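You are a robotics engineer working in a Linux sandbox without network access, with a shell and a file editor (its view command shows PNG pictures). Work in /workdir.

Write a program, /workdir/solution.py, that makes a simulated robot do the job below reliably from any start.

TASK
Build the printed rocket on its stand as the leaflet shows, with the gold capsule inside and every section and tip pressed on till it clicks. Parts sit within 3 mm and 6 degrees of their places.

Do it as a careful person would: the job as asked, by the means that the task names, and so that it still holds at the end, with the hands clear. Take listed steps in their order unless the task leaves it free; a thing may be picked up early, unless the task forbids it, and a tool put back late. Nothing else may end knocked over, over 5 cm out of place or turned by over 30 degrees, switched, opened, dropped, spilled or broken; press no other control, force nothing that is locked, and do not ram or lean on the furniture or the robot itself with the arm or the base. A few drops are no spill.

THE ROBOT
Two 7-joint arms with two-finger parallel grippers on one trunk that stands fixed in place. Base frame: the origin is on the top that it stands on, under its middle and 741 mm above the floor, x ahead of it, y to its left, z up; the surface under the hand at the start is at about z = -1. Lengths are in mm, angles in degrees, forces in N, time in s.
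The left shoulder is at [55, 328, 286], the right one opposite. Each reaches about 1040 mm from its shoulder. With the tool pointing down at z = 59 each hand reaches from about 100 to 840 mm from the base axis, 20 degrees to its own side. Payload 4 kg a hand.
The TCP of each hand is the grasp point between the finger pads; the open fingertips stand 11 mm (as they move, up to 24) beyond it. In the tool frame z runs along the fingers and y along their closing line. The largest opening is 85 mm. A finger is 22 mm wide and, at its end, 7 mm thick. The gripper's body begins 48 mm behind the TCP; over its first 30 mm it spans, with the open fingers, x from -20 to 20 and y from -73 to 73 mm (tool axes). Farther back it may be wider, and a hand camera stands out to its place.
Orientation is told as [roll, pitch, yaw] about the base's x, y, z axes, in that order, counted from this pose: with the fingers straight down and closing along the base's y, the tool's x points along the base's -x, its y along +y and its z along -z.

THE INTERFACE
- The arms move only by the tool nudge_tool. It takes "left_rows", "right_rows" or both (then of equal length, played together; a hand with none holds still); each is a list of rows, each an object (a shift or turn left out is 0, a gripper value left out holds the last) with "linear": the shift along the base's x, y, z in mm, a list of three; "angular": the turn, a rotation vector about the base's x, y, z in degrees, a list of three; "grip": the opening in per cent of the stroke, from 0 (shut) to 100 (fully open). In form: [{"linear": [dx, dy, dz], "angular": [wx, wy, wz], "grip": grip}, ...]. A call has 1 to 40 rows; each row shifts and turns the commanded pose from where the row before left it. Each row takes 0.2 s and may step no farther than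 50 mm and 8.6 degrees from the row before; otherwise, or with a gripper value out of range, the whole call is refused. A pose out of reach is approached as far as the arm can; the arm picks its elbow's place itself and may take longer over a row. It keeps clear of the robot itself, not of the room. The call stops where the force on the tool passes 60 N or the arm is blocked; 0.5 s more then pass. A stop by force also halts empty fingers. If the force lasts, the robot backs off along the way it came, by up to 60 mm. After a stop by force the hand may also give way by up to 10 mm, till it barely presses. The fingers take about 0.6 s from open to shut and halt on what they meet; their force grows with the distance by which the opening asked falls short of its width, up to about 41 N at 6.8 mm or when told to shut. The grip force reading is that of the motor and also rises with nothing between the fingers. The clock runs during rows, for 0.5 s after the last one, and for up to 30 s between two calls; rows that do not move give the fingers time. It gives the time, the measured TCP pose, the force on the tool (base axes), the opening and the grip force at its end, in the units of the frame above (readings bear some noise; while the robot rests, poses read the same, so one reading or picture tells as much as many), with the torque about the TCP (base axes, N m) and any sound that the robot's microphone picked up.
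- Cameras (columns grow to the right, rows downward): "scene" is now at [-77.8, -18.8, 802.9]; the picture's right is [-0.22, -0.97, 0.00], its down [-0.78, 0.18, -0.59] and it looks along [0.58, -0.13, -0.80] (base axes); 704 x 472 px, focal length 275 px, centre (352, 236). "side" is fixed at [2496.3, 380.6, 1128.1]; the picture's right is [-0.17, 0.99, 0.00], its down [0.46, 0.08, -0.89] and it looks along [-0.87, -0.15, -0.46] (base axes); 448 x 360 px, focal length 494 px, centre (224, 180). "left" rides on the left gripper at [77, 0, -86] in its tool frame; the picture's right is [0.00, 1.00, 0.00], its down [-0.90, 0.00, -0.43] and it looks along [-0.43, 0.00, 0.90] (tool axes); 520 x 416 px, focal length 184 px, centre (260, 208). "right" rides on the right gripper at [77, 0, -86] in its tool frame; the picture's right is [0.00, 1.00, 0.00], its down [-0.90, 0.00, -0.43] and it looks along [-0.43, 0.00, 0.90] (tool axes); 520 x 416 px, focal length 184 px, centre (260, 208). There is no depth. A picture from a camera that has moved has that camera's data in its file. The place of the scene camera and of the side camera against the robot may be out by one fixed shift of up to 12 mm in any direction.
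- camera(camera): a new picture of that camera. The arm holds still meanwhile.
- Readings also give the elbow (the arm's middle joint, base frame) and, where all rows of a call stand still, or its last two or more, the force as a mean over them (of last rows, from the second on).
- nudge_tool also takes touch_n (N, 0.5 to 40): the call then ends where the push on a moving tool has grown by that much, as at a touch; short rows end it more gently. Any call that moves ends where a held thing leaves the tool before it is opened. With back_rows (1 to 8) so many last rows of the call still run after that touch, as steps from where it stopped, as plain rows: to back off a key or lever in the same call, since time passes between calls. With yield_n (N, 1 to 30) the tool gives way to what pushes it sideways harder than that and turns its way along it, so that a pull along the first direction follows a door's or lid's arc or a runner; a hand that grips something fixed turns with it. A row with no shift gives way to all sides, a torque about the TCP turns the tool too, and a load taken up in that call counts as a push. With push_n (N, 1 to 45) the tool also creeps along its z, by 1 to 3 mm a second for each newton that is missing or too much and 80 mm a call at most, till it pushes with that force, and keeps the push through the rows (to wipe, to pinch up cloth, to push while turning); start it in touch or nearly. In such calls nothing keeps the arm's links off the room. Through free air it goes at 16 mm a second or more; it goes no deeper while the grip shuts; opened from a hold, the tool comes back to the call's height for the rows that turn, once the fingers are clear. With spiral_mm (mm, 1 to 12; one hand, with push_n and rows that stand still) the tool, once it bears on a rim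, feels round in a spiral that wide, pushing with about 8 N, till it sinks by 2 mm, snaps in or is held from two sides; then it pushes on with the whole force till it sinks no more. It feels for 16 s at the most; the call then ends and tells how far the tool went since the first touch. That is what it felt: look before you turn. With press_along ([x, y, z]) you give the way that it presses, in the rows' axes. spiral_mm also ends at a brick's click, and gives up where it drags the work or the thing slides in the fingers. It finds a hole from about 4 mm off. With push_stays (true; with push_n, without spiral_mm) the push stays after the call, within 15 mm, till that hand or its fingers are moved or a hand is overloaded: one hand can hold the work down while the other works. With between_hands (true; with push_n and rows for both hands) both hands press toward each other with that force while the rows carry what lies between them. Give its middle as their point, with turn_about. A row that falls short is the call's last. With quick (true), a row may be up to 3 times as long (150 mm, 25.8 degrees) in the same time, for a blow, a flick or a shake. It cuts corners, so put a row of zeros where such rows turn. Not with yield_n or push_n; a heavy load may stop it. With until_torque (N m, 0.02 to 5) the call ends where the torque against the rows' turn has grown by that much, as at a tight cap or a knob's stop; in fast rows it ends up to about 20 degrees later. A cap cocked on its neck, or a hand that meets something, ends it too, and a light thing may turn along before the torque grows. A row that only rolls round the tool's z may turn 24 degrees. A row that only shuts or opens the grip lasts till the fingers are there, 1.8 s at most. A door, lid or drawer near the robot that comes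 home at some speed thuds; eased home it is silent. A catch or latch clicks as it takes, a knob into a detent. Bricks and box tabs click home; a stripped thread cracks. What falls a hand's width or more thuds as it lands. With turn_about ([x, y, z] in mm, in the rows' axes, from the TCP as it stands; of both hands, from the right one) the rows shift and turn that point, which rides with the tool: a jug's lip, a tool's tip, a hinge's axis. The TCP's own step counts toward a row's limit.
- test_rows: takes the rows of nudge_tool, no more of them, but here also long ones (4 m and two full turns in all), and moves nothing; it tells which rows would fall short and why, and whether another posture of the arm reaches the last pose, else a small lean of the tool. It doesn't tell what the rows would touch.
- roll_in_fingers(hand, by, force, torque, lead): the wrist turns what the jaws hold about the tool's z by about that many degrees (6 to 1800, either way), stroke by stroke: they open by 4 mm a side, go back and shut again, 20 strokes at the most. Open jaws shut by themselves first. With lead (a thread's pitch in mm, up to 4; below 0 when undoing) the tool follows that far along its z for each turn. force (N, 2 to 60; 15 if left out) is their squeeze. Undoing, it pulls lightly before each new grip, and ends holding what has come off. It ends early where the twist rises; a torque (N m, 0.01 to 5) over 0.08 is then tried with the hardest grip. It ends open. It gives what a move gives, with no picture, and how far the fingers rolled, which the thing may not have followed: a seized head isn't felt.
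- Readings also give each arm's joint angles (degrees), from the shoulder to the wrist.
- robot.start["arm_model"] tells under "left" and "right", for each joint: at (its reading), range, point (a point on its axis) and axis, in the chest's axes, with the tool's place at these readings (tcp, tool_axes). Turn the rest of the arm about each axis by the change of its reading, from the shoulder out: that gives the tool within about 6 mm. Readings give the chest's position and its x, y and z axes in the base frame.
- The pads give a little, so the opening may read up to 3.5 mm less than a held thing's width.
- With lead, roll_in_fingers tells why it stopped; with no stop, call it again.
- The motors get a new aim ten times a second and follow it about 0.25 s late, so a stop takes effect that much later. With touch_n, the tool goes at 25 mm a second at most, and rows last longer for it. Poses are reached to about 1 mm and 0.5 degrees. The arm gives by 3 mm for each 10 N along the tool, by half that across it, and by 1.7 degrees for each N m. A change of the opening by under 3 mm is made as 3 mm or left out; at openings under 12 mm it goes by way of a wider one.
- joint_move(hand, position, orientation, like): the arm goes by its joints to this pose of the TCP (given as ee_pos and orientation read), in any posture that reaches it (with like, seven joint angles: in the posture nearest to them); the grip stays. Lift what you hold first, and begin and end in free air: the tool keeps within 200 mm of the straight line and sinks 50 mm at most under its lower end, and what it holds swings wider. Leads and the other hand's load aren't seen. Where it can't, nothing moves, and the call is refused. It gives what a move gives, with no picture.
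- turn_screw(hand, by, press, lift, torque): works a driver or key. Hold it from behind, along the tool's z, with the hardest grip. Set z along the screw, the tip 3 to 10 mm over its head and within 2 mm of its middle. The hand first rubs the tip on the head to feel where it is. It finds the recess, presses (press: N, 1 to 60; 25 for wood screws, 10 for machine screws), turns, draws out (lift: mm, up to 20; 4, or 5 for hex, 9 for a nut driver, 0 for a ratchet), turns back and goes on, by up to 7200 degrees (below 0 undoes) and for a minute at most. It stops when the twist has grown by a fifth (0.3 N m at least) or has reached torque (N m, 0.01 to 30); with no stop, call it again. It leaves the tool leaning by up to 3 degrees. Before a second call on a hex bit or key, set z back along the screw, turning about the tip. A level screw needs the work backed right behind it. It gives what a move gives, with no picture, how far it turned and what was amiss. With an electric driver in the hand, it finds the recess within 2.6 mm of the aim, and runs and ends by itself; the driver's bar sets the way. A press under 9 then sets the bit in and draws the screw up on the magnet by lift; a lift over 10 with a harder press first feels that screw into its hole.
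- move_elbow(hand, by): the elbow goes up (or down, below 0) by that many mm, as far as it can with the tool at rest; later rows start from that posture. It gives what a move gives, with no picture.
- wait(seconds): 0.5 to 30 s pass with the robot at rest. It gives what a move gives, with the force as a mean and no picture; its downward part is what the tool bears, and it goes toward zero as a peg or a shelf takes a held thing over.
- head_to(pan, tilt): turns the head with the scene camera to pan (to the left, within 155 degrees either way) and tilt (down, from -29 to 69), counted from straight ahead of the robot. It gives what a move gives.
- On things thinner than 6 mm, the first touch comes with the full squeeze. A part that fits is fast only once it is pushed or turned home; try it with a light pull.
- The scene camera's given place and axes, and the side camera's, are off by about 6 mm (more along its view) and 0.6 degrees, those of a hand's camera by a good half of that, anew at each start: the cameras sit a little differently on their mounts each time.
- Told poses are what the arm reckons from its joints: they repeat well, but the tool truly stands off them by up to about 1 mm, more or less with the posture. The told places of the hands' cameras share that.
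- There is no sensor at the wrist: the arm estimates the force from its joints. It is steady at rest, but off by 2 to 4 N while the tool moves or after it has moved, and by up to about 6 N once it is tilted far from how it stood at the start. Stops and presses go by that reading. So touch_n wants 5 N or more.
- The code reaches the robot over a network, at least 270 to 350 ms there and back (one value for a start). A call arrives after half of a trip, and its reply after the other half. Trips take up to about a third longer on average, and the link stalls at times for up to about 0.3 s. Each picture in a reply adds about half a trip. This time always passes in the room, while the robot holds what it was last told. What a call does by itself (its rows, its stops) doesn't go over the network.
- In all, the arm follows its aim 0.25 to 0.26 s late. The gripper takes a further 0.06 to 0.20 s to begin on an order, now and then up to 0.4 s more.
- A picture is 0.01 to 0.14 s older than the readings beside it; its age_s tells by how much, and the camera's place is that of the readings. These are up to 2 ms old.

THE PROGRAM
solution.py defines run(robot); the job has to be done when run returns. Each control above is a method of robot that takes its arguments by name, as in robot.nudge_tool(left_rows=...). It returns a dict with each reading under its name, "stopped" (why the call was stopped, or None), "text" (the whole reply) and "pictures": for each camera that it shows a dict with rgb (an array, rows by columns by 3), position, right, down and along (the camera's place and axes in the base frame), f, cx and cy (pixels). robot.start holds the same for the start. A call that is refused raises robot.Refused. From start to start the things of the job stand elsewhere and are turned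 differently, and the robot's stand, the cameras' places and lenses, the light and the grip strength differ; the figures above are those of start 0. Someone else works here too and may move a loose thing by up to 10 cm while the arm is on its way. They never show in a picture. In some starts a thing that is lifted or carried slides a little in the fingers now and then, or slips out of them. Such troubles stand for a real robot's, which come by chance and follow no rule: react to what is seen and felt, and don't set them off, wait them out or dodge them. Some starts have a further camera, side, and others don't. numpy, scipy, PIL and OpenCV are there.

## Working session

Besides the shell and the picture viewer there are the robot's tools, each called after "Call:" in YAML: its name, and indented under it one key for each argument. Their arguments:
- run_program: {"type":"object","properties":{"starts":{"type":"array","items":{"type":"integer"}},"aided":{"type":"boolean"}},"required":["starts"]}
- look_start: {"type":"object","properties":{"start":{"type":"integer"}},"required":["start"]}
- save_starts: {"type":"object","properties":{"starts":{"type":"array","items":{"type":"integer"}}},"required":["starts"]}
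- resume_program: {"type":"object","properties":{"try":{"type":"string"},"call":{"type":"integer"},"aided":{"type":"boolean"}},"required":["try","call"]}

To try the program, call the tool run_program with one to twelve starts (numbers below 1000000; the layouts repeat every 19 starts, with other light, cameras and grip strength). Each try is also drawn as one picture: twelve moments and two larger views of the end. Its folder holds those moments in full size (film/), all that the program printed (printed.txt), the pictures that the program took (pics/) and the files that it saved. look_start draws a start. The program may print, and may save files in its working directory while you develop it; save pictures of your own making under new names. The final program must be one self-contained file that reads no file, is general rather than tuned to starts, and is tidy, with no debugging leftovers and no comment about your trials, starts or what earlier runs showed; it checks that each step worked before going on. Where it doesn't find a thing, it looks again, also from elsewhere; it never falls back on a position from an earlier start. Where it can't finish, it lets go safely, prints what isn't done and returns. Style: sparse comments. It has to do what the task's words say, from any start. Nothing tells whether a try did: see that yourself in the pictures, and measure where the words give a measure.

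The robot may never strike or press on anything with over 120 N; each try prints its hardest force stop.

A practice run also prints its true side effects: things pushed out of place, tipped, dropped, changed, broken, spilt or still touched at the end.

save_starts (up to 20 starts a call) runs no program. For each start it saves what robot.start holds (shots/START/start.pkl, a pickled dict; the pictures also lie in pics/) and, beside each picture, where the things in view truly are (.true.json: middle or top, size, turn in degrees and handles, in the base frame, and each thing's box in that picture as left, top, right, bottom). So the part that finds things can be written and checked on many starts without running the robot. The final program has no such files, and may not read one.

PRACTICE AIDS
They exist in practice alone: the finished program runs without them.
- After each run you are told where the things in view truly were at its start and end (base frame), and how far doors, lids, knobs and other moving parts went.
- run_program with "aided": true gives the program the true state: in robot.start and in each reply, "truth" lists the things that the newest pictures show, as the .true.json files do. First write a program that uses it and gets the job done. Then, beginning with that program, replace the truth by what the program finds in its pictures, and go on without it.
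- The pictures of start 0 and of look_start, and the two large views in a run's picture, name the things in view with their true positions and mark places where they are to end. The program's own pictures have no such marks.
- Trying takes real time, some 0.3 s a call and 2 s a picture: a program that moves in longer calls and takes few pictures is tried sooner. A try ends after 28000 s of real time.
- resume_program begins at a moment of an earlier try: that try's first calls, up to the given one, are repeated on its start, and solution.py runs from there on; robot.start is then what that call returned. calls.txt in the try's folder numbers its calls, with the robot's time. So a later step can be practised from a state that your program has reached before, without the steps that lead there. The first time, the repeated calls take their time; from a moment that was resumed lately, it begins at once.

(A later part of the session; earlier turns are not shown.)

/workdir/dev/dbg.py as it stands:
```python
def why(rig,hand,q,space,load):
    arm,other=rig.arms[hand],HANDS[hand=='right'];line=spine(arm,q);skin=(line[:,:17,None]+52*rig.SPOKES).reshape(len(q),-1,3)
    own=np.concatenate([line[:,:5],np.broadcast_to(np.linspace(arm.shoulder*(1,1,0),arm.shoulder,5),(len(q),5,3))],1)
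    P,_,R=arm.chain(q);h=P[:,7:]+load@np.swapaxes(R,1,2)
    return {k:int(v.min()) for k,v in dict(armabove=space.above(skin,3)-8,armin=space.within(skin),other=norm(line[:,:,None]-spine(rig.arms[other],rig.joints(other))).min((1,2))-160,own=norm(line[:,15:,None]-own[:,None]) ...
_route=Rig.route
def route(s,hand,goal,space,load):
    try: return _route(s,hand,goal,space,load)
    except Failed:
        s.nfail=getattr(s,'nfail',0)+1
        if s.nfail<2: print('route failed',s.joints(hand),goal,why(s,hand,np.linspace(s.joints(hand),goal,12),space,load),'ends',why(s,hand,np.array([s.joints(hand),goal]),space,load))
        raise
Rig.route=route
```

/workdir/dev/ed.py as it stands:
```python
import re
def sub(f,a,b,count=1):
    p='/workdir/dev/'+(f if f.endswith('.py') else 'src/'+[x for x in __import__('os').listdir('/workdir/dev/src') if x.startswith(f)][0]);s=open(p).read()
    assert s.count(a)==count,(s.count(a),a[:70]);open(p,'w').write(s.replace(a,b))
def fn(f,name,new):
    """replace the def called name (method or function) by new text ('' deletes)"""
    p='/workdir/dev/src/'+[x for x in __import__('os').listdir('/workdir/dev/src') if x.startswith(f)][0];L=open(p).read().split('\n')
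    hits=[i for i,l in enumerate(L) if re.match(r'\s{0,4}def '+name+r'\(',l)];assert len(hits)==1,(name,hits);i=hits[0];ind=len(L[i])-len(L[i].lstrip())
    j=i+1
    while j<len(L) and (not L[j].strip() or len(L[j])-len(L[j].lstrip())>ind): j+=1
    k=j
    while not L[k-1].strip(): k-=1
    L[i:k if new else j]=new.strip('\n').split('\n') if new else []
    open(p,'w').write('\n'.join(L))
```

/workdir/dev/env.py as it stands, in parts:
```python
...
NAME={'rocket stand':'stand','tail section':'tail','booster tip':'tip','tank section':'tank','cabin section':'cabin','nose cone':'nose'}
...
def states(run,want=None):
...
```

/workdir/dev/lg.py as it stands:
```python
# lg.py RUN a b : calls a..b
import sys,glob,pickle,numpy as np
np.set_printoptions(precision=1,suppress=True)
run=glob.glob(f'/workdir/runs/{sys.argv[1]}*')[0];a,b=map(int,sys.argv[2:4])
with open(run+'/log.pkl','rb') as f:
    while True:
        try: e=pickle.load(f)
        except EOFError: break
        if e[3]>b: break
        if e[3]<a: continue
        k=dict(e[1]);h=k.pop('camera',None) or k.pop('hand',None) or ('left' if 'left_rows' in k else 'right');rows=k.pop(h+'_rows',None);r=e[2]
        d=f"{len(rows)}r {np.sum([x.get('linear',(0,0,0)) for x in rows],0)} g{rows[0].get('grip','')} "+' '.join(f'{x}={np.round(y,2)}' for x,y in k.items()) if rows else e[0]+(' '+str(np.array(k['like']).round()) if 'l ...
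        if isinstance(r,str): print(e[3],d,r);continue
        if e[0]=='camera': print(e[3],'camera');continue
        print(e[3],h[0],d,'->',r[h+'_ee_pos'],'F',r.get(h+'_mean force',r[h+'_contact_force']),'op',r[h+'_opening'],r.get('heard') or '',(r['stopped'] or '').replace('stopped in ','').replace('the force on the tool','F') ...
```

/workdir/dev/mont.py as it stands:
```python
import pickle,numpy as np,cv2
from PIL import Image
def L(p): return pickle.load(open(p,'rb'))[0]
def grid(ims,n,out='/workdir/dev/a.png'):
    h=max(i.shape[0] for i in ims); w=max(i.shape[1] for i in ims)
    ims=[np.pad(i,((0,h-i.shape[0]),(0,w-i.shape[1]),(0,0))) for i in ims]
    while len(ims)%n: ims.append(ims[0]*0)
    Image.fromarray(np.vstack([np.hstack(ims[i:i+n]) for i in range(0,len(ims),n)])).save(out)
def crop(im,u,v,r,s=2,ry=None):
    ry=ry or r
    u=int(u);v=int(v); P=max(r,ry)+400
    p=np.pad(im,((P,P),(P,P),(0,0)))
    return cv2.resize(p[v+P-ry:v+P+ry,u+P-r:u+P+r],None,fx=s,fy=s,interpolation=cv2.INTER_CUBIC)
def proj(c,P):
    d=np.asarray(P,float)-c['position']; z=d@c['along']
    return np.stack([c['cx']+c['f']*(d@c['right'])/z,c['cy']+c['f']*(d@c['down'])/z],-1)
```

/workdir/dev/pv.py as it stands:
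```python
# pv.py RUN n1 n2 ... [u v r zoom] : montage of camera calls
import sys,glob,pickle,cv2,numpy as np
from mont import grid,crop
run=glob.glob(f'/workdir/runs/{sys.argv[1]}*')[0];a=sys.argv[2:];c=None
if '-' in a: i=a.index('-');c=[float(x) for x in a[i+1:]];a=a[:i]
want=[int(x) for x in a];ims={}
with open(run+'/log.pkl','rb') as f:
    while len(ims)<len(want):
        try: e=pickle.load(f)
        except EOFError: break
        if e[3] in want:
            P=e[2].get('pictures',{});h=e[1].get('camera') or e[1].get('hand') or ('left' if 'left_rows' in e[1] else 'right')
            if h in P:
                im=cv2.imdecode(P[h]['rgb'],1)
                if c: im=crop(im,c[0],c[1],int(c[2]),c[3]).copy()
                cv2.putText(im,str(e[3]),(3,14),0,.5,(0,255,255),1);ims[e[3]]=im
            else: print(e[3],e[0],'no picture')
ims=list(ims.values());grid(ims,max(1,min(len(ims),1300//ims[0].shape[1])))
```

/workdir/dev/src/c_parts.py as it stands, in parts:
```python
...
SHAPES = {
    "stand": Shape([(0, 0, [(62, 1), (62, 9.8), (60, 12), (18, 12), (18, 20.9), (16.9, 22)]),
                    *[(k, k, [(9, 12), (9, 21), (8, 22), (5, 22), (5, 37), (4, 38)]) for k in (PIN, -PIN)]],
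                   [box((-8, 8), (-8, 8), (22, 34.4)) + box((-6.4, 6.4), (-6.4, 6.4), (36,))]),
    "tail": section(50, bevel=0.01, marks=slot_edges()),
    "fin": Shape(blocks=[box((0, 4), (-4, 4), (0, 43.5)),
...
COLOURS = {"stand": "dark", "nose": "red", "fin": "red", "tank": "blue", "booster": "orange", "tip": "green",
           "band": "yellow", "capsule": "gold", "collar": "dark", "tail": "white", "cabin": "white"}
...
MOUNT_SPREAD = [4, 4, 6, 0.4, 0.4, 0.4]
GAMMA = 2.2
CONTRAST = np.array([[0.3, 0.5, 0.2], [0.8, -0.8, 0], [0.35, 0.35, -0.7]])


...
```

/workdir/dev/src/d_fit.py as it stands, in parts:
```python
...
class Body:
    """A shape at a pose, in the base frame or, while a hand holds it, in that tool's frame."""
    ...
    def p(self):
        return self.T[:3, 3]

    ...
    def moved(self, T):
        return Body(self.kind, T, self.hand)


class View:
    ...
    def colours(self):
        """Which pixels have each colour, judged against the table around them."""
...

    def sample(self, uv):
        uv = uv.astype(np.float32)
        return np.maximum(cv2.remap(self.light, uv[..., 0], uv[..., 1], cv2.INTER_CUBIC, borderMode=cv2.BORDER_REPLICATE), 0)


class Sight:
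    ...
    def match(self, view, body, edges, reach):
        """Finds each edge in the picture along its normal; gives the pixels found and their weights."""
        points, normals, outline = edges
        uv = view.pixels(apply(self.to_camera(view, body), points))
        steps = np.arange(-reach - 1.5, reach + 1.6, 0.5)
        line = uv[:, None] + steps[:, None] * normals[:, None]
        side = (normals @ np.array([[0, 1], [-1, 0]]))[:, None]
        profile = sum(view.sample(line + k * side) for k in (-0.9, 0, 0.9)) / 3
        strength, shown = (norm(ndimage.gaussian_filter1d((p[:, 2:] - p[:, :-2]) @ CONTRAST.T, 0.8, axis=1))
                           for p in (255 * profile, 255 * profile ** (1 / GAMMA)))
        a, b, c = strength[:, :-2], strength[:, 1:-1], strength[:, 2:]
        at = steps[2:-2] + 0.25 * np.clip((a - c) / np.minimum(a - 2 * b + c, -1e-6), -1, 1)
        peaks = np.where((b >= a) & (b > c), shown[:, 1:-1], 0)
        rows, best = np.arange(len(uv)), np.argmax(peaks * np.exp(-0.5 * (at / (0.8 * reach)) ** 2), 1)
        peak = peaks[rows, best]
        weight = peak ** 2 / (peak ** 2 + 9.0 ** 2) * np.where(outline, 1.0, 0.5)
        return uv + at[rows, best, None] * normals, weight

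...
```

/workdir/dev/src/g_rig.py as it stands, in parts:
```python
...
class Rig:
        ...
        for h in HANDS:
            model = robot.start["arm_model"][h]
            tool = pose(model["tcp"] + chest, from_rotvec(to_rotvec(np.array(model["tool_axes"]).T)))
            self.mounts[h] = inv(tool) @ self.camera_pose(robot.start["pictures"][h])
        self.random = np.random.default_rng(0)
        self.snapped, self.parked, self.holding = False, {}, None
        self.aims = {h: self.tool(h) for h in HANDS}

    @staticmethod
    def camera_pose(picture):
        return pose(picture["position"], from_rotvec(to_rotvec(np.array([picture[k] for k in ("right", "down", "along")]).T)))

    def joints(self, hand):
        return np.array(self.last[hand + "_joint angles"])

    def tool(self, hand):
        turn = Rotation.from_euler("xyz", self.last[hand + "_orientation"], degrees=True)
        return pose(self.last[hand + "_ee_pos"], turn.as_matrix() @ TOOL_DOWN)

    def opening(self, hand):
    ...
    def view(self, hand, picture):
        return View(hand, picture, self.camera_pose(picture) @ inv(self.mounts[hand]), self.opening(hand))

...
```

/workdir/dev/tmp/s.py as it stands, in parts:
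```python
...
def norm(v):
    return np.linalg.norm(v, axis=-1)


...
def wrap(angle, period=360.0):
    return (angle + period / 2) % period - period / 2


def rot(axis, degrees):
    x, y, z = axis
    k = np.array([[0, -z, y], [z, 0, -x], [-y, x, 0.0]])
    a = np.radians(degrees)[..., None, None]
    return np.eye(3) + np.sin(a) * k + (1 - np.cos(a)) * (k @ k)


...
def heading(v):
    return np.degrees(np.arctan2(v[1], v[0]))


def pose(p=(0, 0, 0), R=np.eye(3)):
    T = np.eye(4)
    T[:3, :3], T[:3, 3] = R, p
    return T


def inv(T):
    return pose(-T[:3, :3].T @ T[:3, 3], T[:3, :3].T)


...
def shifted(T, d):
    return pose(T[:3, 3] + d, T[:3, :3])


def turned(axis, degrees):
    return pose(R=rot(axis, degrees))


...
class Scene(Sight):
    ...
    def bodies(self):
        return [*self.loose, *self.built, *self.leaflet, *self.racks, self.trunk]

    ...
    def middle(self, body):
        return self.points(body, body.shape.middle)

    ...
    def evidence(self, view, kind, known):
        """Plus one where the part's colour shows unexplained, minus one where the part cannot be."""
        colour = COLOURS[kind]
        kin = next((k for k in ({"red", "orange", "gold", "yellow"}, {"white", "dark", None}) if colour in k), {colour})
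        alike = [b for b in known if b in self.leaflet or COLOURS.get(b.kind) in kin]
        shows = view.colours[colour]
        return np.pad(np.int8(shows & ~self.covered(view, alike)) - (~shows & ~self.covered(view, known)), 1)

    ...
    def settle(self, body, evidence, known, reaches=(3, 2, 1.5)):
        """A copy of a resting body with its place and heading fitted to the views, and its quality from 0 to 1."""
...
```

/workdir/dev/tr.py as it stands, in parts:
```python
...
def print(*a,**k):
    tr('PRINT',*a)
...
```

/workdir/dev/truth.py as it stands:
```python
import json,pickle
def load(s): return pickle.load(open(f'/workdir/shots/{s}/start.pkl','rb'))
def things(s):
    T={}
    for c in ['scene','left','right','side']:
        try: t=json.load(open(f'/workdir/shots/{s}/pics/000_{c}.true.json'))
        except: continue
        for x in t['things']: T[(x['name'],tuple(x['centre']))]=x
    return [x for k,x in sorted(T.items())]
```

```bash
cd /workdir/dev; export OMP_NUM_THREADS=1; python3 - <<'E'
exec(open('env.py').read())
for n,S,v in states('021_start3'):
    if n>175: break
    t=v.truth;t=t['things'] if isinstance(t,dict) else t
    if n in (51,53,56,70,72,75,90,92,95,141,143,167,169,172):
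        print(n,[(x['name'][:8],np.round(x['centre'],1).tolist(),x.get('yaw')) for x in t if 'fin' in x['name'] and x['centre'][0]<400])
E
python3 ov.py 021_start3 53 70 72 75 90 92 - 260 240 110 2
```

```text
51 [('fin', [335.0, -84.0, 17.0], -2.0), ('fin', [336.0, -45.0, 17.0], -2.0), ('fin', [337.0, -6.0, 17.0], -2.0), ('fin', [339.0, 33.0, 17.0], -2.0), ('fin hold', [336.0, -26.0, -1.0], -2.0)]
53 [('fin', [335.0, -84.0, 17.0], -2.0), ('fin', [336.0, -45.0, 17.0], -2.0), ('fin', [337.0, -6.0, 17.0], -2.0), ('fin', [339.0, 33.0, 17.0], -2.0), ('fin hold', [336.0, -26.0, -1.0], -2.0)]
56 [('fin', [335.0, -84.0, 17.0], -2.0), ('fin', [336.0, -45.0, 17.0], -2.0), ('fin', [337.0, -6.0, 17.0], -2.0), ('fin', [339.0, 33.0, 17.0], -2.0), ('fin hold', [336.0, -26.0, -1.0], -2.0)]
70 [('fin', [336.0, -45.0, 17.0], -2.0), ('fin', [337.0, -6.0, 17.0], -2.0), ('fin', [339.0, 32.0, 17.0], -2.0), ('fin hold', [336.0, -26.0, -1.0], -2.0)]
72 [('fin', [336.0, -45.0, 17.0], -2.0), ('fin', [337.0, -6.0, 17.0], -2.0), ('fin', [339.0, 32.0, 17.0], -2.0), ('fin hold', [336.0, -26.0, -1.0], -2.0)]
75 [('fin', [351.0, -42.0, 17.0], 7.0), ('fin', [345.0, -4.0, 17.0], 6.0), ('fin', [339.0, 35.0, 17.0], 4.0), ('fin hold', [344.0, -24.0, -1.0], 6.0)]
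90 [('fin', [351.0, -42.0, 17.0], 6.0), ('fin', [345.0, -4.0, 17.0], 6.0), ('fin hold', [344.0, -24.0, -1.0], 6.0)]
92 [('fin', [351.0, -42.0, 17.0], 6.0), ('fin', [345.0, -4.0, 17.0], 6.0), ('fin hold', [344.0, -24.0, -1.0], 6.0)]
95 [('fin', [351.0, -42.0, 17.0], 6.0), ('fin', [345.0, -4.0, 17.0], 6.0), ('fin hold', [344.0, -24.0, -1.0], 6.0)]
141 [('fin', [351.0, -42.0, 17.0], 6.0), ('fin', [147.0, 63.0, 13.0], 60.0), ('fin hold', [344.0, -24.0, -1.0], 6.0)]
143 [('fin', [351.0, -42.0, 17.0], 6.0), ('fin', [147.0, 63.0, 13.0], 60.0), ('fin hold', [344.0, -24.0, -1.0], 6.0)]
167 [('fin', [351.0, -42.0, 17.0], 6.0), ('fin hold', [344.0, -24.0, -1.0], 6.0)]
169 [('fin', [351.0, -42.0, 17.0], 6.0), ('fin hold', [344.0, -24.0, -1.0], 6.0)]
172 [('fin', [351.0, -42.0, 17.0], 6.0), ('fin hold', [344.0, -24.0, -1.0], 6.0)]
```

View /workdir/dev/a.png

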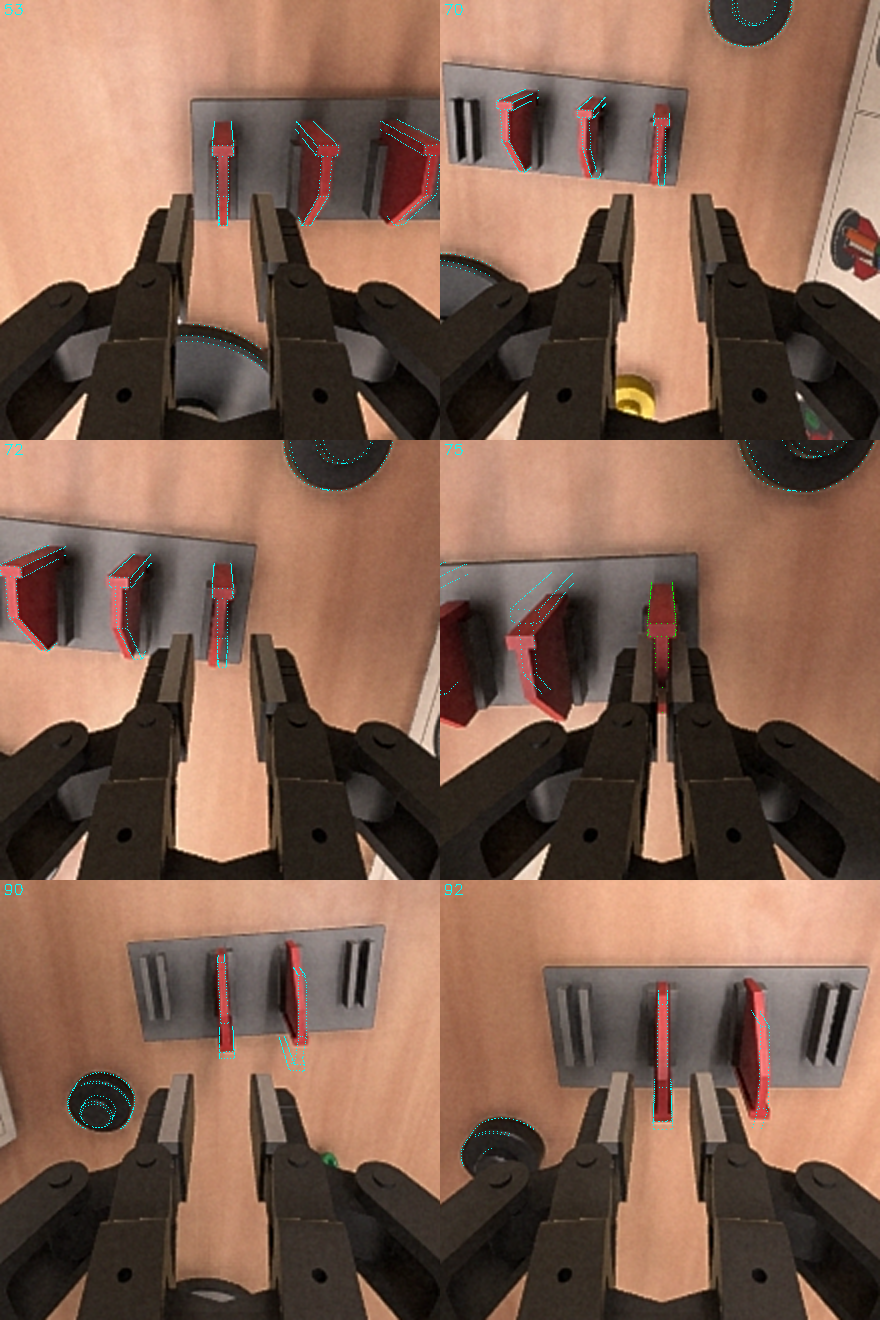

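```bash
cd /workdir/dev; export OMP_NUM_THREADS=1; python3 lg.py 021_start0 334 344;python3 lg.py 021_start0 278 286; python3 - <<'E'
exec(open('env.py').read())
for n,S,v in states('021_start0'):
    t=v.truth;t=t['things'] if isinstance(t,dict) else t
    if n in (260,278,286,333,335,343,347):
        print(n,[(x['name'],np.round(x['centre'],1).tolist(),x.get('yaw'),x.get('tilt')) for x in t if 'boost' in x['name'] or 'stand' in x['name']])
E
python3 pv.py 021_start0 335 337 340 341 342 343 - 260 240 100 2
```

```text
334 r 2r [  0.6   0.3 -25.2] g  -> [705.9, 106.6, 123.7] F [3.6, 0.2, 2.0] op 23.2  
335 camera
336 r 4r [ 0.  -0.1 -1.9] g  -> [706.1, 106.4, 122.1] F [3.36, -0.05, 2.85] op 23.2  
337 r 5r [ 0.  0. -8.] g touch_n=6 -> [706.6, 107.1, 117.7] F [1.6, 0.0, 7.3] op 23.2  
338 r 4r [-0.7  0.3  0.5] g  -> [706.5, 107.3, 117.6] F [2.46, -0.11, 6.82] op 23.2  
339 r 4r [-0.5 -0.3 -1.9] g  -> [705.9, 107.3, 117.4] F [2.0, 0.11, 8.81] op 23.2  
340 r 2r [1.2 0.7 4.5] g  -> [705.6, 107.2, 117.4] F [2.0, 0.4, 3.6] op 23.2  
341 r 1r [0 0 0] g36.705882352941174  -> [705.7, 107.0, 117.2] F [2.1, 0.4, 3.04] op 30.8 thud 
342 r 4r [ 0.   0.  37.7] g  -> [706.4, 106.3, 155.9] F [2.6, 1.8, 2.0] op 30.8  
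343 camera
344 r 2r [ 0.5 -1.   0.8] g  -> [706.6, 106.1, 156.4] F [3.0, 1.9, 2.4] op 30.8  
278 camera
279 r 4r [-0.2 -0.4 -2.5] g  -> [651.8, 41.6, 117.1] F [1.55, 0.25, 3.95] op 23.2  
280 r 5r [ 0.  0. -8.] g touch_n=6 -> [652.3, 41.9, 111.8] F [0.1, 1.0, 9.2] op 23.2  
281 r 4r [-0.6  0.6  0.9] g  -> [652.1, 42.0, 111.8] F [1.44, 1.02, 7.69] op 23.2  
282 r 4r [-0.2  0.2 -1.7] g  -> [652.2, 42.0, 111.6] F [1.13, 0.56, 9.74] op 23.2  
283 r 2r [ 1.  -0.2  3.8] g  -> [652.1, 41.9, 111.6] F [1.8, 1.3, 5.4] op 23.2  
284 r 1r [0 0 0] g36.705882352941174  -> [652.1, 41.9, 111.4] F [1.93, 1.39, 4.73] op 31.2  
285 r 4r [ 0.   0.  43.6] g  -> [651.9, 41.6, 155.8] F [2.0, 0.6, 1.7] op 31.2  
286 camera
260 [('rocket stand', [695.0, 85.0, 19.0], 10.0, 0), ('booster', [671.0, 51.0, 60.0], 87.0, 0), ('booster', [719.0, 118.0, 60.0], -166.0, 0), ('booster tip', [477.0, -127.0, 9.0], 41.0, 114), ('booster tip', [379.0, -140.0, 9.0], -89.0, 114)]
278 [('rocket stand', [695.0, 85.0, 19.0], 10.0, 0), ('booster', [671.0, 51.0, 60.0], 87.0, 0), ('booster', [719.0, 118.0, 60.0], -166.0, 0), ('booster tip', [477.0, -127.0, 9.0], 41.0, 114), ('booster tip', [672.0, 52.0, 118.0], -150.0, 2)]
286 [('rocket stand', [695.0, 85.0, 19.0], 10.0, 0), ('booster', [671.0, 51.0, 60.0], 87.0, 0), ('booster', [719.0, 118.0, 60.0], -166.0, 0), ('booster tip', [477.0, -127.0, 9.0], 41.0, 114), ('booster tip', [671.0, 52.0, 111.0], -150.0, 3)]
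333 [('rocket stand', [695.0, 85.0, 19.0], 10.0, 0), ('booster', [671.0, 51.0, 60.0], 87.0, 0), ('booster', [719.0, 118.0, 60.0], -166.0, 0), ('booster tip', [719.0, 119.0, 143.0], -152.0, 0), ('booster tip', [671.0, 51.0, 104.0], -151.0, 0)]
335 [('rocket stand', [695.0, 85.0, 19.0], 10.0, 0), ('booster', [671.0, 51.0, 60.0], 87.0, 0), ('booster', [719.0, 118.0, 60.0], -166.0, 0), ('booster tip', [720.0, 119.0, 118.0], -152.0, 0), ('booster tip', [671.0, 51.0, 104.0], -151.0, 0)]
343 [('rocket stand', [695.0, 85.0, 19.0], 10.0, 0), ('booster', [671.0, 51.0, 60.0], 87.0, 0), ('booster', [719.0, 119.0, 60.0], -166.0, 0), ('booster tip', [769.0, 107.0, 10.0], -173.0, 94), ('booster tip', [671.0, 51.0, 104.0], -151.0, 0)]
337 nudge_tool no picture
340 nudge_tool no picture
341 nudge_tool no picture
342 nudge_tool no picture
```

View /workdir/dev/a.png

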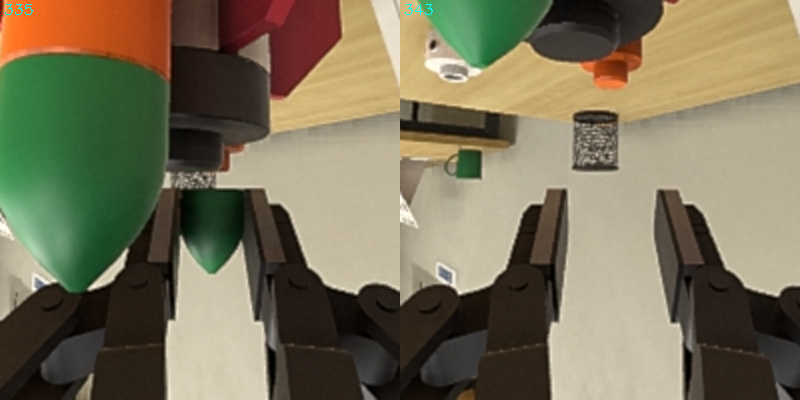

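```bash
cd /workdir/dev; export OMP_NUM_THREADS=1; python3 lg.py 021_start0 291 298 60;python3 lg.py 021_start1 239 246 60; python3 lg.py 021_start1 277 283 60; python3 lg.py 021_start3 326 332 60; python3 lg.py 021_start3 361 368 60; grep -E "add|verify|HEARD|PRINT|TRUTH|check_held -> True" ../runs/021_start5/trace.txt | cut -c1-100; cat ../shots/0/pics/*scene*.true.json | head -c 2500
```

```text
291 r 6r [ -0.8   0.4 -26.3] g  -> [668.2, 49.1, 156.2] F [2.05, 1.02, 3.02] op 8.4  
292 r 8r [  0.   0. -14.] g touch_n=6 -> [668.5, 49.5, 144.6] F [1.2, 0.4, 5.3] op 8.8  
293 r 4r [-0.5 -0.4 -2.6] g  -> [668.1, 49.4, 144.1] F [1.96, 0.51, 7.54] op 9.2  
294 r 5r [-0.3 -0.6 -5. ] g  -> [669.1, 49.7, 143.6] F [1.37, 1.24, 11.44] op 9.2  
295 r 6r [-1.6 -0.5 -6.4] g  -> [668.3, 49.3, 142.7] F [1.05, 1.8, 16.11] op 9.2  
296 r 6r [-1.3 -0.  -7.4] g  -> [668.9, 49.7, 141.2] F [0.14, 0.74, 23.88] op 9.2  
297 r 6r [-1.8 -0.6 -6.6] g  -> [668.1, 49.4, 136.9] F [1.16, -0.23, 25.77] op 8.8 snap 
298 r 5r [ 5.5  2.5 22.7] g  -> [669.0, 49.7, 140.6] F [0.7, -0.1, 5.7] op 2.4  
239 r 6r [  0.   -0.4 -26. ] g  -> [595.1, -42.6, 157.2] F [-1.42, 1.25, 0.11] op 8.5  
240 r 8r [  0.   0. -14.] g touch_n=6 -> [595.1, -42.8, 145.2] F [-1.8, 0.8, 3.6] op 8.8  
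241 r 4r [-0.3 -0.3 -1.5] g  -> [595.6, -43.0, 144.9] F [-1.64, 1.67, 4.54] op 9.2  
242 r 5r [-1.2 -0.1 -4.3] g  -> [595.4, -42.4, 144.5] F [-1.95, 1.5, 8.25] op 9.2  
243 r 5r [-1.4 -0.7 -5.6] g  -> [594.8, -41.3, 142.5] F [-0.54, 2.58, 13.59] op 9.2  
244 r 6r [-0.7 -1.1 -5.9] g  -> [594.8, -41.8, 141.9] F [0.35, 3.25, 20.14] op 9.2  
245 r 5r [-0.4 -0.5 -5.7] g  -> [594.9, -43.3, 137.5] F [-1.71, 1.71, 22.83] op 8.8 snap 
246 r 5r [ 4.2  2.5 17.7] g  -> [595.4, -42.7, 141.2] F [-2.0, 0.5, 4.3] op 2.9  
277 r 6r [  0.1  -0.4 -26.6] g  -> [646.8, 18.1, 154.4] F [-1.64, 2.77, -1.44] op 8.1  
278 r 8r [  0.   0. -14.] g touch_n=6 -> [647.5, 18.2, 145.1] F [-2.2, 2.5, 1.9] op 8.1  row 7 (right hand): F changed by as much as was asked; the c
279 r 4r [-0.4 -0.2 -1.8] g  -> [647.0, 17.7, 145.0] F [-1.54, 1.91, 3.29] op 8.5  
280 r 5r [-0.2 -0.5 -4.6] g  -> [648.2, 17.8, 144.2] F [-3.08, 0.29, 5.64] op 8.5  
281 r 6r [-1.7 -1.4 -7.1] g  -> [647.1, 17.8, 142.0] F [-1.19, 0.92, 12.67] op 9.2  
282 r 6r [-0.2 -1.3 -6.5] g  -> [647.0, 17.6, 137.7] F [-0.23, 2.97, 13.36] op 9.2 snap 
283 r 4r [ 2.   3.  12.6] g  -> [646.5, 17.2, 138.2] F [-0.3, 2.3, -0.2] op 8.8  
326 r 6r [  0.5   0.  -26. ] g  -> [486.8, -147.5, 135.9] F [-1.61, 0.62, 1.01] op 6.7  
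327 r 8r [  0.   0. -14.] g touch_n=6 -> [487.7, -147.2, 125.1] F [-0.7, 0.8, 2.1] op 7.2  row 8 (right hand): F changed by as much as was asked; the c
328 r 4r [-0.1 -0.2 -2.2] g  -> [488.0, -147.1, 125.0] F [-1.07, 0.58, 5.1] op 7.2  
329 r 5r [-0.8 -0.4 -3.6] g  -> [488.0, -147.0, 123.8] F [-0.24, 0.96, 8.76] op 7.7  
330 r 5r [-0.7 -0.5 -4.7] g  -> [488.6, -147.5, 122.0] F [0.06, 0.12, 12.2] op 8.0  
331 r 6r [-1.3 -0.6 -5.9] g  -> [488.4, -147.4, 119.2] F [-2.01, -0.91, 19.15] op 8.3 snap 
332 r 3r [ 3.6  1.4 10.4] g  -> [488.2, -147.2, 119.9] F [-0.5, -0.6, 2.8] op 7.7  
361 r 6r [  0.2  -0.5 -26.3] g  -> [505.7, -73.7, 137.1] F [-1.93, -0.43, 0.77] op 7.2  
362 r 8r [  0.   0. -14.] g touch_n=6 -> [505.9, -73.3, 125.6] F [-1.8, -0.9, 4.8] op 7.7  
363 r 4r [-0.1 -0.3 -1. ] g  -> [506.0, -73.7, 125.4] F [-2.23, -0.49, 5.49] op 7.7  
364 r 5r [-0.9 -0.1 -3.6] g  -> [506.9, -73.2, 124.6] F [-1.72, -0.26, 9.31] op 8.0  
365 r 5r [-1.5 -0.6 -4.7] g  -> [506.6, -73.2, 123.2] F [-0.23, -0.28, 13.97] op 8.3  
366 r 5r [-0.9 -0.7 -5.3] g  -> [506.7, -73.3, 122.1] F [-0.49, 0.55, 21.07] op 8.3  
367 r 5r [-1.1 -0.3 -4.9] g  -> [505.9, -73.5, 118.6] F [0.32, 0.14, 24.48] op 9.1 snap 
368 r 4r [ 4.9  2.4 15. ] g  -> [506.5, -73.3, 119.4] F [-0.5, 0.2, 3.4] op 8.0  
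[24] add =========== tail
[30] add =========== tail
[55]  verify -> [-0.   0.   0.4] 0.78
[55] add =========== fin
[64] TRUTH held err [-1.1 -0.2  1.6] tilt 0/0 fin
[74]  verify -> [-0.1 -0.3  0.2] 0.85
[74] add =========== fin
[84] TRUTH held err [-1.  -0.5  1.8] tilt 0/0 fin
[95]  verify -> [ 0.2  0.2 -0.5] 0.85
[95] add =========== fin
[105] TRUTH held err [1.  0.1 1.5] tilt 0/0 fin
[115]  verify -> [0.1 0.  0.7] 0.76
[115] add =========== fin
[128] TRUTH held err [-1.   0.   1.4] tilt 0/0 fin
[130] TRUTH held err [-1.9  0.1  1.4] tilt 0/0 fin
[135]  verify -> [-0.1 -0.1  1.4] 0.77
[135] add =========== collar
[155] HEARD snap [3.2, -1.8, 13.7]
[159]  verify -> [0.1 0.2 0.5] 0.57
[159] add =========== booster
[179]  verify -> [-0.5  0.2  0.1] 0.77
[179] add =========== booster
[199]  verify -> [-0.1  0.2  0.1] 0.85
[199] add =========== tip
[219]  verify -> [0.1 0.1 5.7] 0.75
[229] HEARD snap [-1.1, -2.4, 17.3]
[231] add =========== tip
[247] add =========== tip
[259] TRUTH held err [-0.5 -1.3  1.3] tilt 114/114 booster tip
[274]  verify -> [0.1 0.  6.6] 0.77
[285] HEARD snap [-2.2, -2.9, 22.1]
[287] add =========== tank
[303] TRUTH held err [-0.4 -0.3  1.5] tilt 0/0 tank section
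[313]  verify -> [0.  0.2 2. ] 0.78
[322] HEARD snap [-4.1, -1.4, 21.5]
[324] add =========== band
[349]  verify -> [0.5 0.2 1.6] 0.73
[359] HEARD snap [-4.8, 1.0, 26.9]
[361] add =========== cabin
[381] HEARD snap [-2.4, -1.4, 18.2]
[385]  verify -> [0.2 0.1 0.8] 0.70
[385] add =========== capsule
[404]  verify -> [ 0.   0.1 -0.1] 0.71
[404] add =========== nose
[419]  check_held -> True [ 8.4 -0.3 25. ] ax [-40.   -0.2 -41. ] score 0.87/0.53
[430]  verify -> [0.3 0.3 2.1] 0.81
[442] HEARD snap [-1.2, -1.9, 34.0]
{"time_s": 0.0, "things": [{"name": "rocket stand", "centre": [695.0, 85.0, 19.0], "size": [134.0, 134.0, 41.0], "yaw": 10.0, "tilt": 0, "foot_top_z": [-1.0, 40.0], "box": [266, 197, 302, 225]}, {"name": "tail section", "centre": [522.0, -209.0, 30.0], "size": [47.0, 47.0, 63.0], "yaw": -65.0, "tilt": 0, "foot_top_z": [-1.0, 61.0], "box": [362, 218, 376, 238]}, {"name": "fin", "centre": [230.0, -78.0, 27.0], "size": [50.0, 9.0, 47.0], "yaw": -16.0, "tilt": 0, "foot_top_z": [3.0, 50.0], "box": [348, 304, 352, 323]}, {"name": "fin", "centre": [240.0, -41.0, 27.0], "size": [50.0, 9.0, 47.0], "yaw": -16.0, "tilt": 0, "foot_top_z": [3.0, 50.0], "box": [334, 303, 339, 322]}, {"name": "fin", "centre": [251.0, -4.0, 27.0], "size": [50.0, 9.0, 47.0], "yaw": -16.0, "tilt": 0, "foot_top_z": [3.0, 50.0], "box": [320, 303, 326, 322]}, {"name": "fin", "centre": [261.0, 34.0, 27.0], "size": [50.0, 9.0, 47.0], "yaw": -16.0, "tilt": 0, "foot_top_z": [3.0, 50.0], "box": [307, 302, 313, 321]}, {"name": "capsule", "centre": [674.0, -162.0, 12.0], "size": [16.0, 16.0, 26.0], "yaw": 90.0, "tilt": 0, "foot_top_z": [-1.0, 25.0]}, {"name": "booster", "centre": [626.0, -226.0, 36.0], "size": [24.0, 24.0, 74.0], "yaw": 107.0, "tilt": 0, "foot_top_z": [-1.0, 73.0], "box": [363, 197, 370,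 214]}, {"name": "booster", "centre": [781.0, -78.0, 36.0], "size": [24.0, 24.0, 74.0], "yaw": 169.0, "tilt": 0, "foot_top_z": [-1.0, 73.0], "box": [318, 176, 325, 192]}, {"name": "collar", "centre": [351.0, 100.0, 10.0], "size": [47.0, 47.0, 23.0], "yaw": -167.0, "tilt": 0, "foot_top_z": [-1.0, 21.0], "box": [279, 282, 295, 298]}, {"name": "tank section", "centre": [599.0, -101.0, 23.0], "size": [47.0, 47.0, 47.0], "yaw": 53.0, "tilt": 0, "foot_top_z": [-1.0, 46.0], "box": [329, 211, 342, 227]}, {"name": "band", "centre": [849.0, 145.0, 10.0], "size": [47.0, 47.0, 23.0], "yaw": 7.0, "tilt": 0, "foot_top_z": [-1.0, 21.0], "box": [261, 181, 273, 191]}, {"name": "cabin section", "centre": [947.0, 133.0, 17.0], "size": [47.0, 47.0, 37.0], "yaw": -56.0, "tilt": 0, "foot_top_z": [-1.0, 36.0], "box": [263, 164, 275, 176]}, {"name": "nose cone", "centre": [530.0, 30.0, 21.0], "size": [47.0, 45.0, 60.0], "yaw": 5.0, "tilt": 92, "foot_top_z": [-3.0, 45.0], "box": [292, 233, 311, 247]}, {"name": "booster tip", "centre": [477.0, -127.0, 9.0], "size": [24.0, 24.0, 29.0], "yaw": 41.0, "tilt": 114, "foot_top_z": [-10.0, 28.0], "box": [346, 242, 354, 250]}, {"name": "booster tip", "centre": [379.0, -140.0, 9.0], "si
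```

```bash
cd /workdir/dev; export OMP_NUM_THREADS=1; grep -E "^\[(2[4-9]|3[0-9]|23[1-9]|24[0-9]|25[0-5]|40[4-9]|41[0-9])\]" ../runs/021_start5/trace.txt | cut -c1-130; cat t3.py fake.py two.sh; cat t.py
```

```text
[24]  survey -> scale 1.065 floor -7.4
[24] add =========== tail
[24] pick tail [ 307.8 -276.7   -7.5] yaw -9.4 tilt 0.0 q0.75 right cost 26 lean 15/15 w 46.9
[27]  confirm -> True tail [ 307.2 -276.3   -7.4] yaw -9.5 tilt 0.0 q0.71
[29]  confirm -> False tail [ 307.2 -276.3   -7.4] yaw -9.5 tilt 0.0 q0.71
[30]  pick -> False at [ 308.6 -275.3  102.1] F [-0.2 -0.3  1.2] op 59.1 t 92  
[30] add =========== tail
[30] search 
[34] pick tail [ 227.8 -323.1   -7.4] yaw 78.9 tilt 0.0 q0.67 right cost 51 lean 23/23 w 46.9
[37]  confirm -> True tail [ 227.9 -323.1   -7.4] yaw 79.3 tilt 0.0 q0.69
[39]  confirm -> True tail [ 227.8 -323.2   -7.4] yaw 79.1 tilt 0.0 q0.69
[231] add =========== tip
[231] stage 
[231] pick tip [130.2 -47.5   8.8] yaw 31.7 tilt 114.0 q0.65 right cost 26 lean 16/16 w 23.4
[234]  confirm -> True tip [130.  -46.8   8.8] yaw 31.0 tilt 114.0 q0.75
[236]  confirm -> True tip [130.4 -46.8   8.8] yaw 30.2 tilt 114.0 q0.75
[237]  lower -> short -0.1 off [-0.4 -0.3] at [128.3 -48.1  20.7] F [-0.9 -2.   0.9] op 35.6 t 456  
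[239]  check_held -> False [ 5.5  0.  10.9] ax [-43.9   0.   36.8] score 0.44/0.44
[240]  pick -> True at [128.8 -47.5 109.5] F [ 1.5 -0.9  2. ] op 22.8 t 461  
[240] set_down 
[243]  check_held -> False [ 5.5 -0.  10.9] ax [-43.9   0.   36.8] score 0.57/0.57
[245]  lower -> short 3.0 off [0.4 0. ] at [ 514.9 -279.5   20.9] F [-0.5 -2.4  1.4] op 22.8 t 470  stopped in row 9 (right hand):
[247] add =========== tip
[247] pick tip [ 516.5 -278.4    8.9] yaw 30.0 tilt 114.0 q0.00 right cost 188 lean 61/55 w 23.4
[253]  confirm -> True tip [ 517.  -279.2    8.9] yaw 30.3 tilt 114.0 q0.83
[255]  confirm -> True tip [ 517.5 -278.9    8.9] yaw 29.5 tilt 114.0 q0.88
[404]  sight_rocket -> 0.75 drift [ 0.   0.  -0.3] stand [394.5 -85.8] 84.2 own [-0.1 -0.1] -0.0
[404]  verify -> [ 0.   0.1 -0.1] 0.71
[404] add =========== nose
[404] pick nose [ 562.4 -183.8   16.5] yaw -70.0 tilt 92.0 q0.79 right cost 89 lean 47/45 w 46.9
[408]  confirm -> True nose [ 562.7 -183.9   16.4] yaw -69.9 tilt 92.0 q0.87
[410]  confirm -> True nose [ 562.7 -183.5   16.3] yaw -69.8 tilt 92.0 q0.81
[411]  lower -> short 0.4 off [-0.2 -0.3] at [ 554.1 -160.9   24.2] F [-2.2 -2.2  0.9] op 59.1 t 762  
[413]  check_held -> False [10.3  0.1 23.2] ax [-40.9   0.  -40.1] score 0.51/0.51
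[414]  pick -> True at [ 554.5 -161.2  113.2] F [-3.6 -1.9 -0.3] op 46.7 t 767  
[417]  check_held -> False [10.3 -0.3 23.4] ax [-41.   -0.1 -40. ] score 0.64/0.64
[417]  sight_rocket -> 0.65 drift [-0.1 -0.1 -0.8] stand [395.2 -85.5] 84.8 own [-0.3  0.3] 0.0
[419]  check_held -> True [ 8.4 -0.3 25. ] ax [-40.   -0.2 -41. ] score 0.87/0.53
[419]  sight_rocket -> 0.64 drift [-0.1 -0.  -0.7] stand [395.5 -85.3] 84.8 own [-0.3  0.4] 0.0
exec(open('env.py').read());exec(open('fake.py').read());exec(open('dbg.py').read())
import sys
LEAF={0:(478,178,92),1:(543,154,87),2:(622,152,91),3:(430,141,90),4:(530,275,88),5:(405,111,95),6:(576,166,100),7:(465,206,94),8:(523,198,103),9:(527,215,106),10:(426,113,87),11:(587,116,84),12:(507,144,95),13:(662,125,91),14:(540,88,90),15:(538,22,-5),16:(531,-125,7),17:(580,197,94),18:(491,119,90)}
def dry(n,seed=0,verbose=False):
    B,s,z0=true_bodies(n);R=Fake(n);R.state['stopped']=None;J=Job(R);S=J.scene;rng=np.random.default_rng(n+100*seed);t0=time.time()
    def fl(v): S.leaflet=[Body(LEAFLET,pose((*LEAF[n][:2],z0),rot(Z,LEAF[n][2])))]
    def fs(v): S.scale,S.floor=s,z0;S.built=[b for b in B if b.kind=='stand'];S.built[0].T[2,3]=z0
    def fm(v,l=0):
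        for b in B:
            if b.kind!='stand' and b.kind in S.missing():
                Rr=rot(Z,rng.uniform(0,360))@RESTS[b.kind][0] if b.kind in('tip','nose') else b.T[:3,:3]
                b=S.resting(b.kind,Rr,S.middle(b),RACK_HEIGHT*(b.kind=='fin'));S.loose.append(b);S.racks+=S.rack(b)
    S.find_leaflet,S.find_stand,S.find_missing=fl,fs,fm;S.refresh=lambda v:0;S.confirm=lambda *a:True
    def fit(pairs,*a,**k):
        for v,b in pairs: b.score=.8;b.seen=100
    S.fit=fit;out=[];pk=J.pick
    def pick(body,plan,space):
        out.append('%s%s%.0f/%.0f(%.0f)'%(body.kind[:3],'L' if plan.hand=='left' else ':',angle_between(plan.source[:3,2],-Z),angle_between(plan.target[:3,2],-Z),plan.cost));R.width=plan.width;return pk(body,plan,space)
    J.pick=pick;pr=J.press
    def press(b): R.width=0;pr(b);out.append('p%s%.0f'%(J.hand[0],angle_between(J.rig.tool(J.hand)[:3,2],-Z)))
    J.press=lambda b:press(b) if b.kind in('tip','nose') else 0
    try: J.build()
    except Failed as e: out.append('FAILED '+str(e))
    print(n,' '.join(o for o in out if verbose or o[0]=='F' or 'L' in o or (o[-1]==')' and float(o[o.index('(')+1:-1])>{'tip':185,'nos':130}.get(o[:3],70))),len([o for o in out if o[-1]==')']),'clock %.0f cpu %.0f'%(R.state['clock'],time.time()-t0),flush=True);return J,R
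if __name__=='__main__':
    for n in map(int,sys.argv[2:]): dry(n,int(sys.argv[1]))
# kinematic stand-in for the robot, for planning checks
from truth import load,things
class Fake:
    class Refused(Exception): pass
    def __init__(s,n):
        s.start=load(n);s.state={k:v for k,v in s.start.items() if k not in('pictures','arm_model')};s.trace=[]
        s.arms={h:Arm(s.start['arm_model'][h],np.array(s.start['chest position'])) for h in HANDS}
    def set(s,h,q):
        T=s.arms[h].tool(q);s.state={**s.state,h+'_joint angles':q.tolist(),h+'_ee_pos':T[:3,3].tolist(),h+'_orientation':Rotation.from_matrix(T[:3,:3]@TOOL_DOWN.T).as_euler('xyz',degrees=True).tolist(),'text':''};return s.state
    def joint_move(s,hand,position,orientation,like):
        q0=np.array(s.state[hand+'_joint angles']);s.trace.append((hand,q0,np.array(like)));s.state['clock']+=1.2+abs(q0-like).max()/20;return s.set(hand,np.array(like))
    def nudge_tool(s,left_rows=None,right_rows=None,**k):
        h='left' if left_rows else 'right';q=np.array(s.state[h+'_joint angles']);T=s.arms[h].tool(q)
        for r in left_rows or right_rows:
            T=pose(T[:3,3]+r.get('linear',0),from_rotvec(r.get('angular',(0,0,0)))@T[:3,:3]);p=s.arms[h].solve(q,T);q=q if p is None else p
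            if 'grip' in r: s.state[h+'_opening']=max(r['grip']*.85,getattr(s,'width',0))
            s.state['clock']+=.2
        s.state['clock']+=.8
        return s.set(h,q)
    def camera(s,camera): return {'pictures':s.start['pictures']}
#!/bin/bash
export OMP_NUM_THREADS=1; cd /workdir/dev
timeout 560 python3 t3.py $1 0 2 4 6 8 10 12 14 16 18 > o1.txt 2>&1 &
timeout 560 python3 t3.py $1 1 3 5 7 9 11 13 15 17 > o2.txt 2>&1; wait; cat o1.txt o2.txt | uniq
exec(open('env.py').read())
ims=[]
for n in (0,2,3,4,5,6,8):
    rig,V=log_views(f'../runs/010_start{n}/log.pkl');V=[v for v in V if v.hand=='right'];B,s,z0=true_bodies(n);t=time.time()
    S=Scene(rig.mounts,[a.shoulder for a in rig.arms.values()]);S.find_leaflet(V);S.find_stand(V);S.find_leaflet(V);t1=time.time()-t
    S.find_missing(V)
    print(n,S.leaflet[0].p,compare(S,S.built+S.loose,B,s),'t %.1f %.1f'%(t1,time.time()-t))
    for b in [b for b in S.loose if b.bad]+[t for t in B if not getattr(t,'hit',0)]:
        row=[patch(S,v,S.middle(b),[b]*(b in S.loose),16,5) for v in sorted(V,key=lambda v:norm(S.camera(v)[:3,3]-b.p))];row=[r for r in row if r is not None][:5];row+=[row[0]*0]*(5-len(row));cv2.putText(row[0],f'{n} {b.kind}',(2,14),0,.5,(0,0,255),2);ims+=row
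if ims: grid(ims,10)
```

```bash
cd /workdir/dev; export OMP_NUM_THREADS=1; python3 - <<'E'
from ed import *
sub('d_fit','''        peaks = np.where((b >= a) & (b > c), shown[:, 1:-1], 0)
''','''        peaks = np.where((b >= a) & (b > c), shown[:, 1:-1], 0)
        if POLAR and COLOURS[body.kind] not in ("white", "dark"):
            own = np.clip(view.sample(line, np.float32(view.colours[COLOURS[body.kind]])), 0, 1)
            peaks[outline] *= ((PA + (1 - PA) * own[:, :-4]) * (1 - PB * own[:, 4:]))[outline]
''')
sub('d_fit','''    def sample(self, uv):
        uv = uv.astype(np.float32)
        return np.maximum(cv2.remap(self.light, uv[..., 0], uv[..., 1], cv2.INTER_CUBIC, borderMode=cv2.BORDER_REPLICATE), 0)''','''    @staticmethod
    def sample(uv, image):
        uv = uv.astype(np.float32)
        return np.maximum(cv2.remap(image, uv[..., 0], uv[..., 1], cv2.INTER_CUBIC, borderMode=cv2.BORDER_REPLICATE), 0)''')
sub('d_fit','view.sample(line + k * side)','view.sample(line + k * side, view.light)')
sub('c_parts','GAMMA = 2.2\n','GAMMA = 2.2\nPOLAR,PA,PB=1,.2,.7\n')
E
cat > t4.py <<'E'
exec(open('env.py').read())
import sys
def tb(x,s):
    k=NAME.get(x['name'],x['name']);R=rot(Z,x['yaw']);return Body(k,pose(np.array(x['centre'])-R@SHAPES[k].middle*s,R))
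cases=[]
for run in sys.argv[1:]:
    for n,S,v in states(run,lambda e:not e[4]['held']):
        t=v.truth;t=t['things'] if isinstance(t,dict) else t
        c=[x for x in t if NAME.get(x['name'],x['name']) in('fin','booster','band','capsule','tank') and x['tilt']<3 and norm(np.array(x['centre'])[:2]-v.tool[:2,3])<25 and x['foot_top_z'][0]<8]
        if c and v.tool[2,3]<200:
            T=tb(c[0],S.scale);b=min([b for b in S.loose if b.kind==T.kind],key=lambda b:norm(b.p-T.p),default=None)
            if b: T.T[2,3]=b.p[2];cases.append((S,v,T,[x for x in S.bodies() if x is not b]))
print(len(cases))
for POLAR,PA,PB in((0,0,0),(1,.2,.7),(1,.1,.9),(1,.4,.5)):
    rng=np.random.default_rng(0);E={}
    for S,v,T,known in cases:
        ev={v:S.evidence(v,T.kind,known)}
        for i in range(5):
            m=pose(S.middle(T));b=T.moved(shifted(m@turned(Z,rng.uniform(-6,6))@inv(m)@T.T,rng.uniform(-4,4,3)*(1,1,0)))
            f=S.settle(b,ev,known,(7,4,2,1.5,1.5));E.setdefault(T.kind,[]).append((norm((S.middle(f)-S.middle(T))[:2]),abs(wrap(heading(f.T[:3,0])-heading(T.T[:3,0]))),f.score))
    print(POLAR,PA,PB,' | '.join('%s med %.2f bad %d/%d sc %.2f'%(k,np.median(np.array(e)[:,0]),sum(x[0]>1.8 or(k=='fin' and x[1]>2) for x in e),len(e),np.median(np.array(e)[:,2])) for k,e in E.items()),flush=True)
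E
python3 t4.py 021_start3 021_start0 > o1.txt & python3 t4.py 021_start1 021_start5; wait; cat o1.txt
```

```text
38
0 0 0 fin med 1.11 bad 27/80 sc 0.84 | booster med 0.64 bad 2/50 sc 0.71 | tank med 0.44 bad 0/20 sc 0.69 | band med 0.50 bad 0/20 sc 0.65 | capsule med 0.51 bad 0/20 sc 0.68
1 0.2 0.7 fin med 0.90 bad 15/80 sc 0.68 | booster med 0.64 bad 2/50 sc 0.66 | tank med 0.42 bad 0/20 sc 0.64 | band med 0.52 bad 0/20 sc 0.58 | capsule med 0.50 bad 0/20 sc 0.67
1 0.1 0.9 fin med 0.93 bad 20/80 sc 0.54 | booster med 0.64 bad 1/50 sc 0.64 | tank med 0.42 bad 0/20 sc 0.62 | band med 0.53 bad 0/20 sc 0.51 | capsule med 0.50 bad 0/20 sc 0.67
1 0.4 0.5 fin med 0.91 bad 16/80 sc 0.76 | booster med 0.65 bad 2/50 sc 0.68 | tank med 0.43 bad 0/20 sc 0.66 | band med 0.50 bad 0/20 sc 0.61 | capsule med 0.50 bad 0/20 sc 0.67
38
0 0 0 fin med 1.00 bad 54/120 sc 0.82 | booster med 0.49 bad 0/40 sc 0.68 | tank med 0.79 bad 0/10 sc 0.73 | band med 0.46 bad 0/10 sc 0.68 | capsule med 1.28 bad 3/10 sc 0.62
1 0.2 0.7 fin med 0.65 bad 33/120 sc 0.77 | booster med 0.47 bad 0/40 sc 0.62 | tank med 0.80 bad 0/10 sc 0.67 | band med 0.42 bad 0/10 sc 0.61 | capsule med 1.24 bad 0/10 sc 0.63
1 0.1 0.9 fin med 0.66 bad 36/120 sc 0.72 | booster med 0.47 bad 0/40 sc 0.58 | tank med 0.81 bad 0/10 sc 0.65 | band med 0.41 bad 0/10 sc 0.59 | capsule med 1.23 bad 0/10 sc 0.62
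1 0.4 0.5 fin med 0.65 bad 33/120 sc 0.80 | booster med 0.48 bad 0/40 sc 0.64 | tank med 0.80 bad 0/10 sc 0.70 | band med 0.44 bad 0/10 sc 0.65 | capsule med 1.22 bad 0/10 sc 0.63
```

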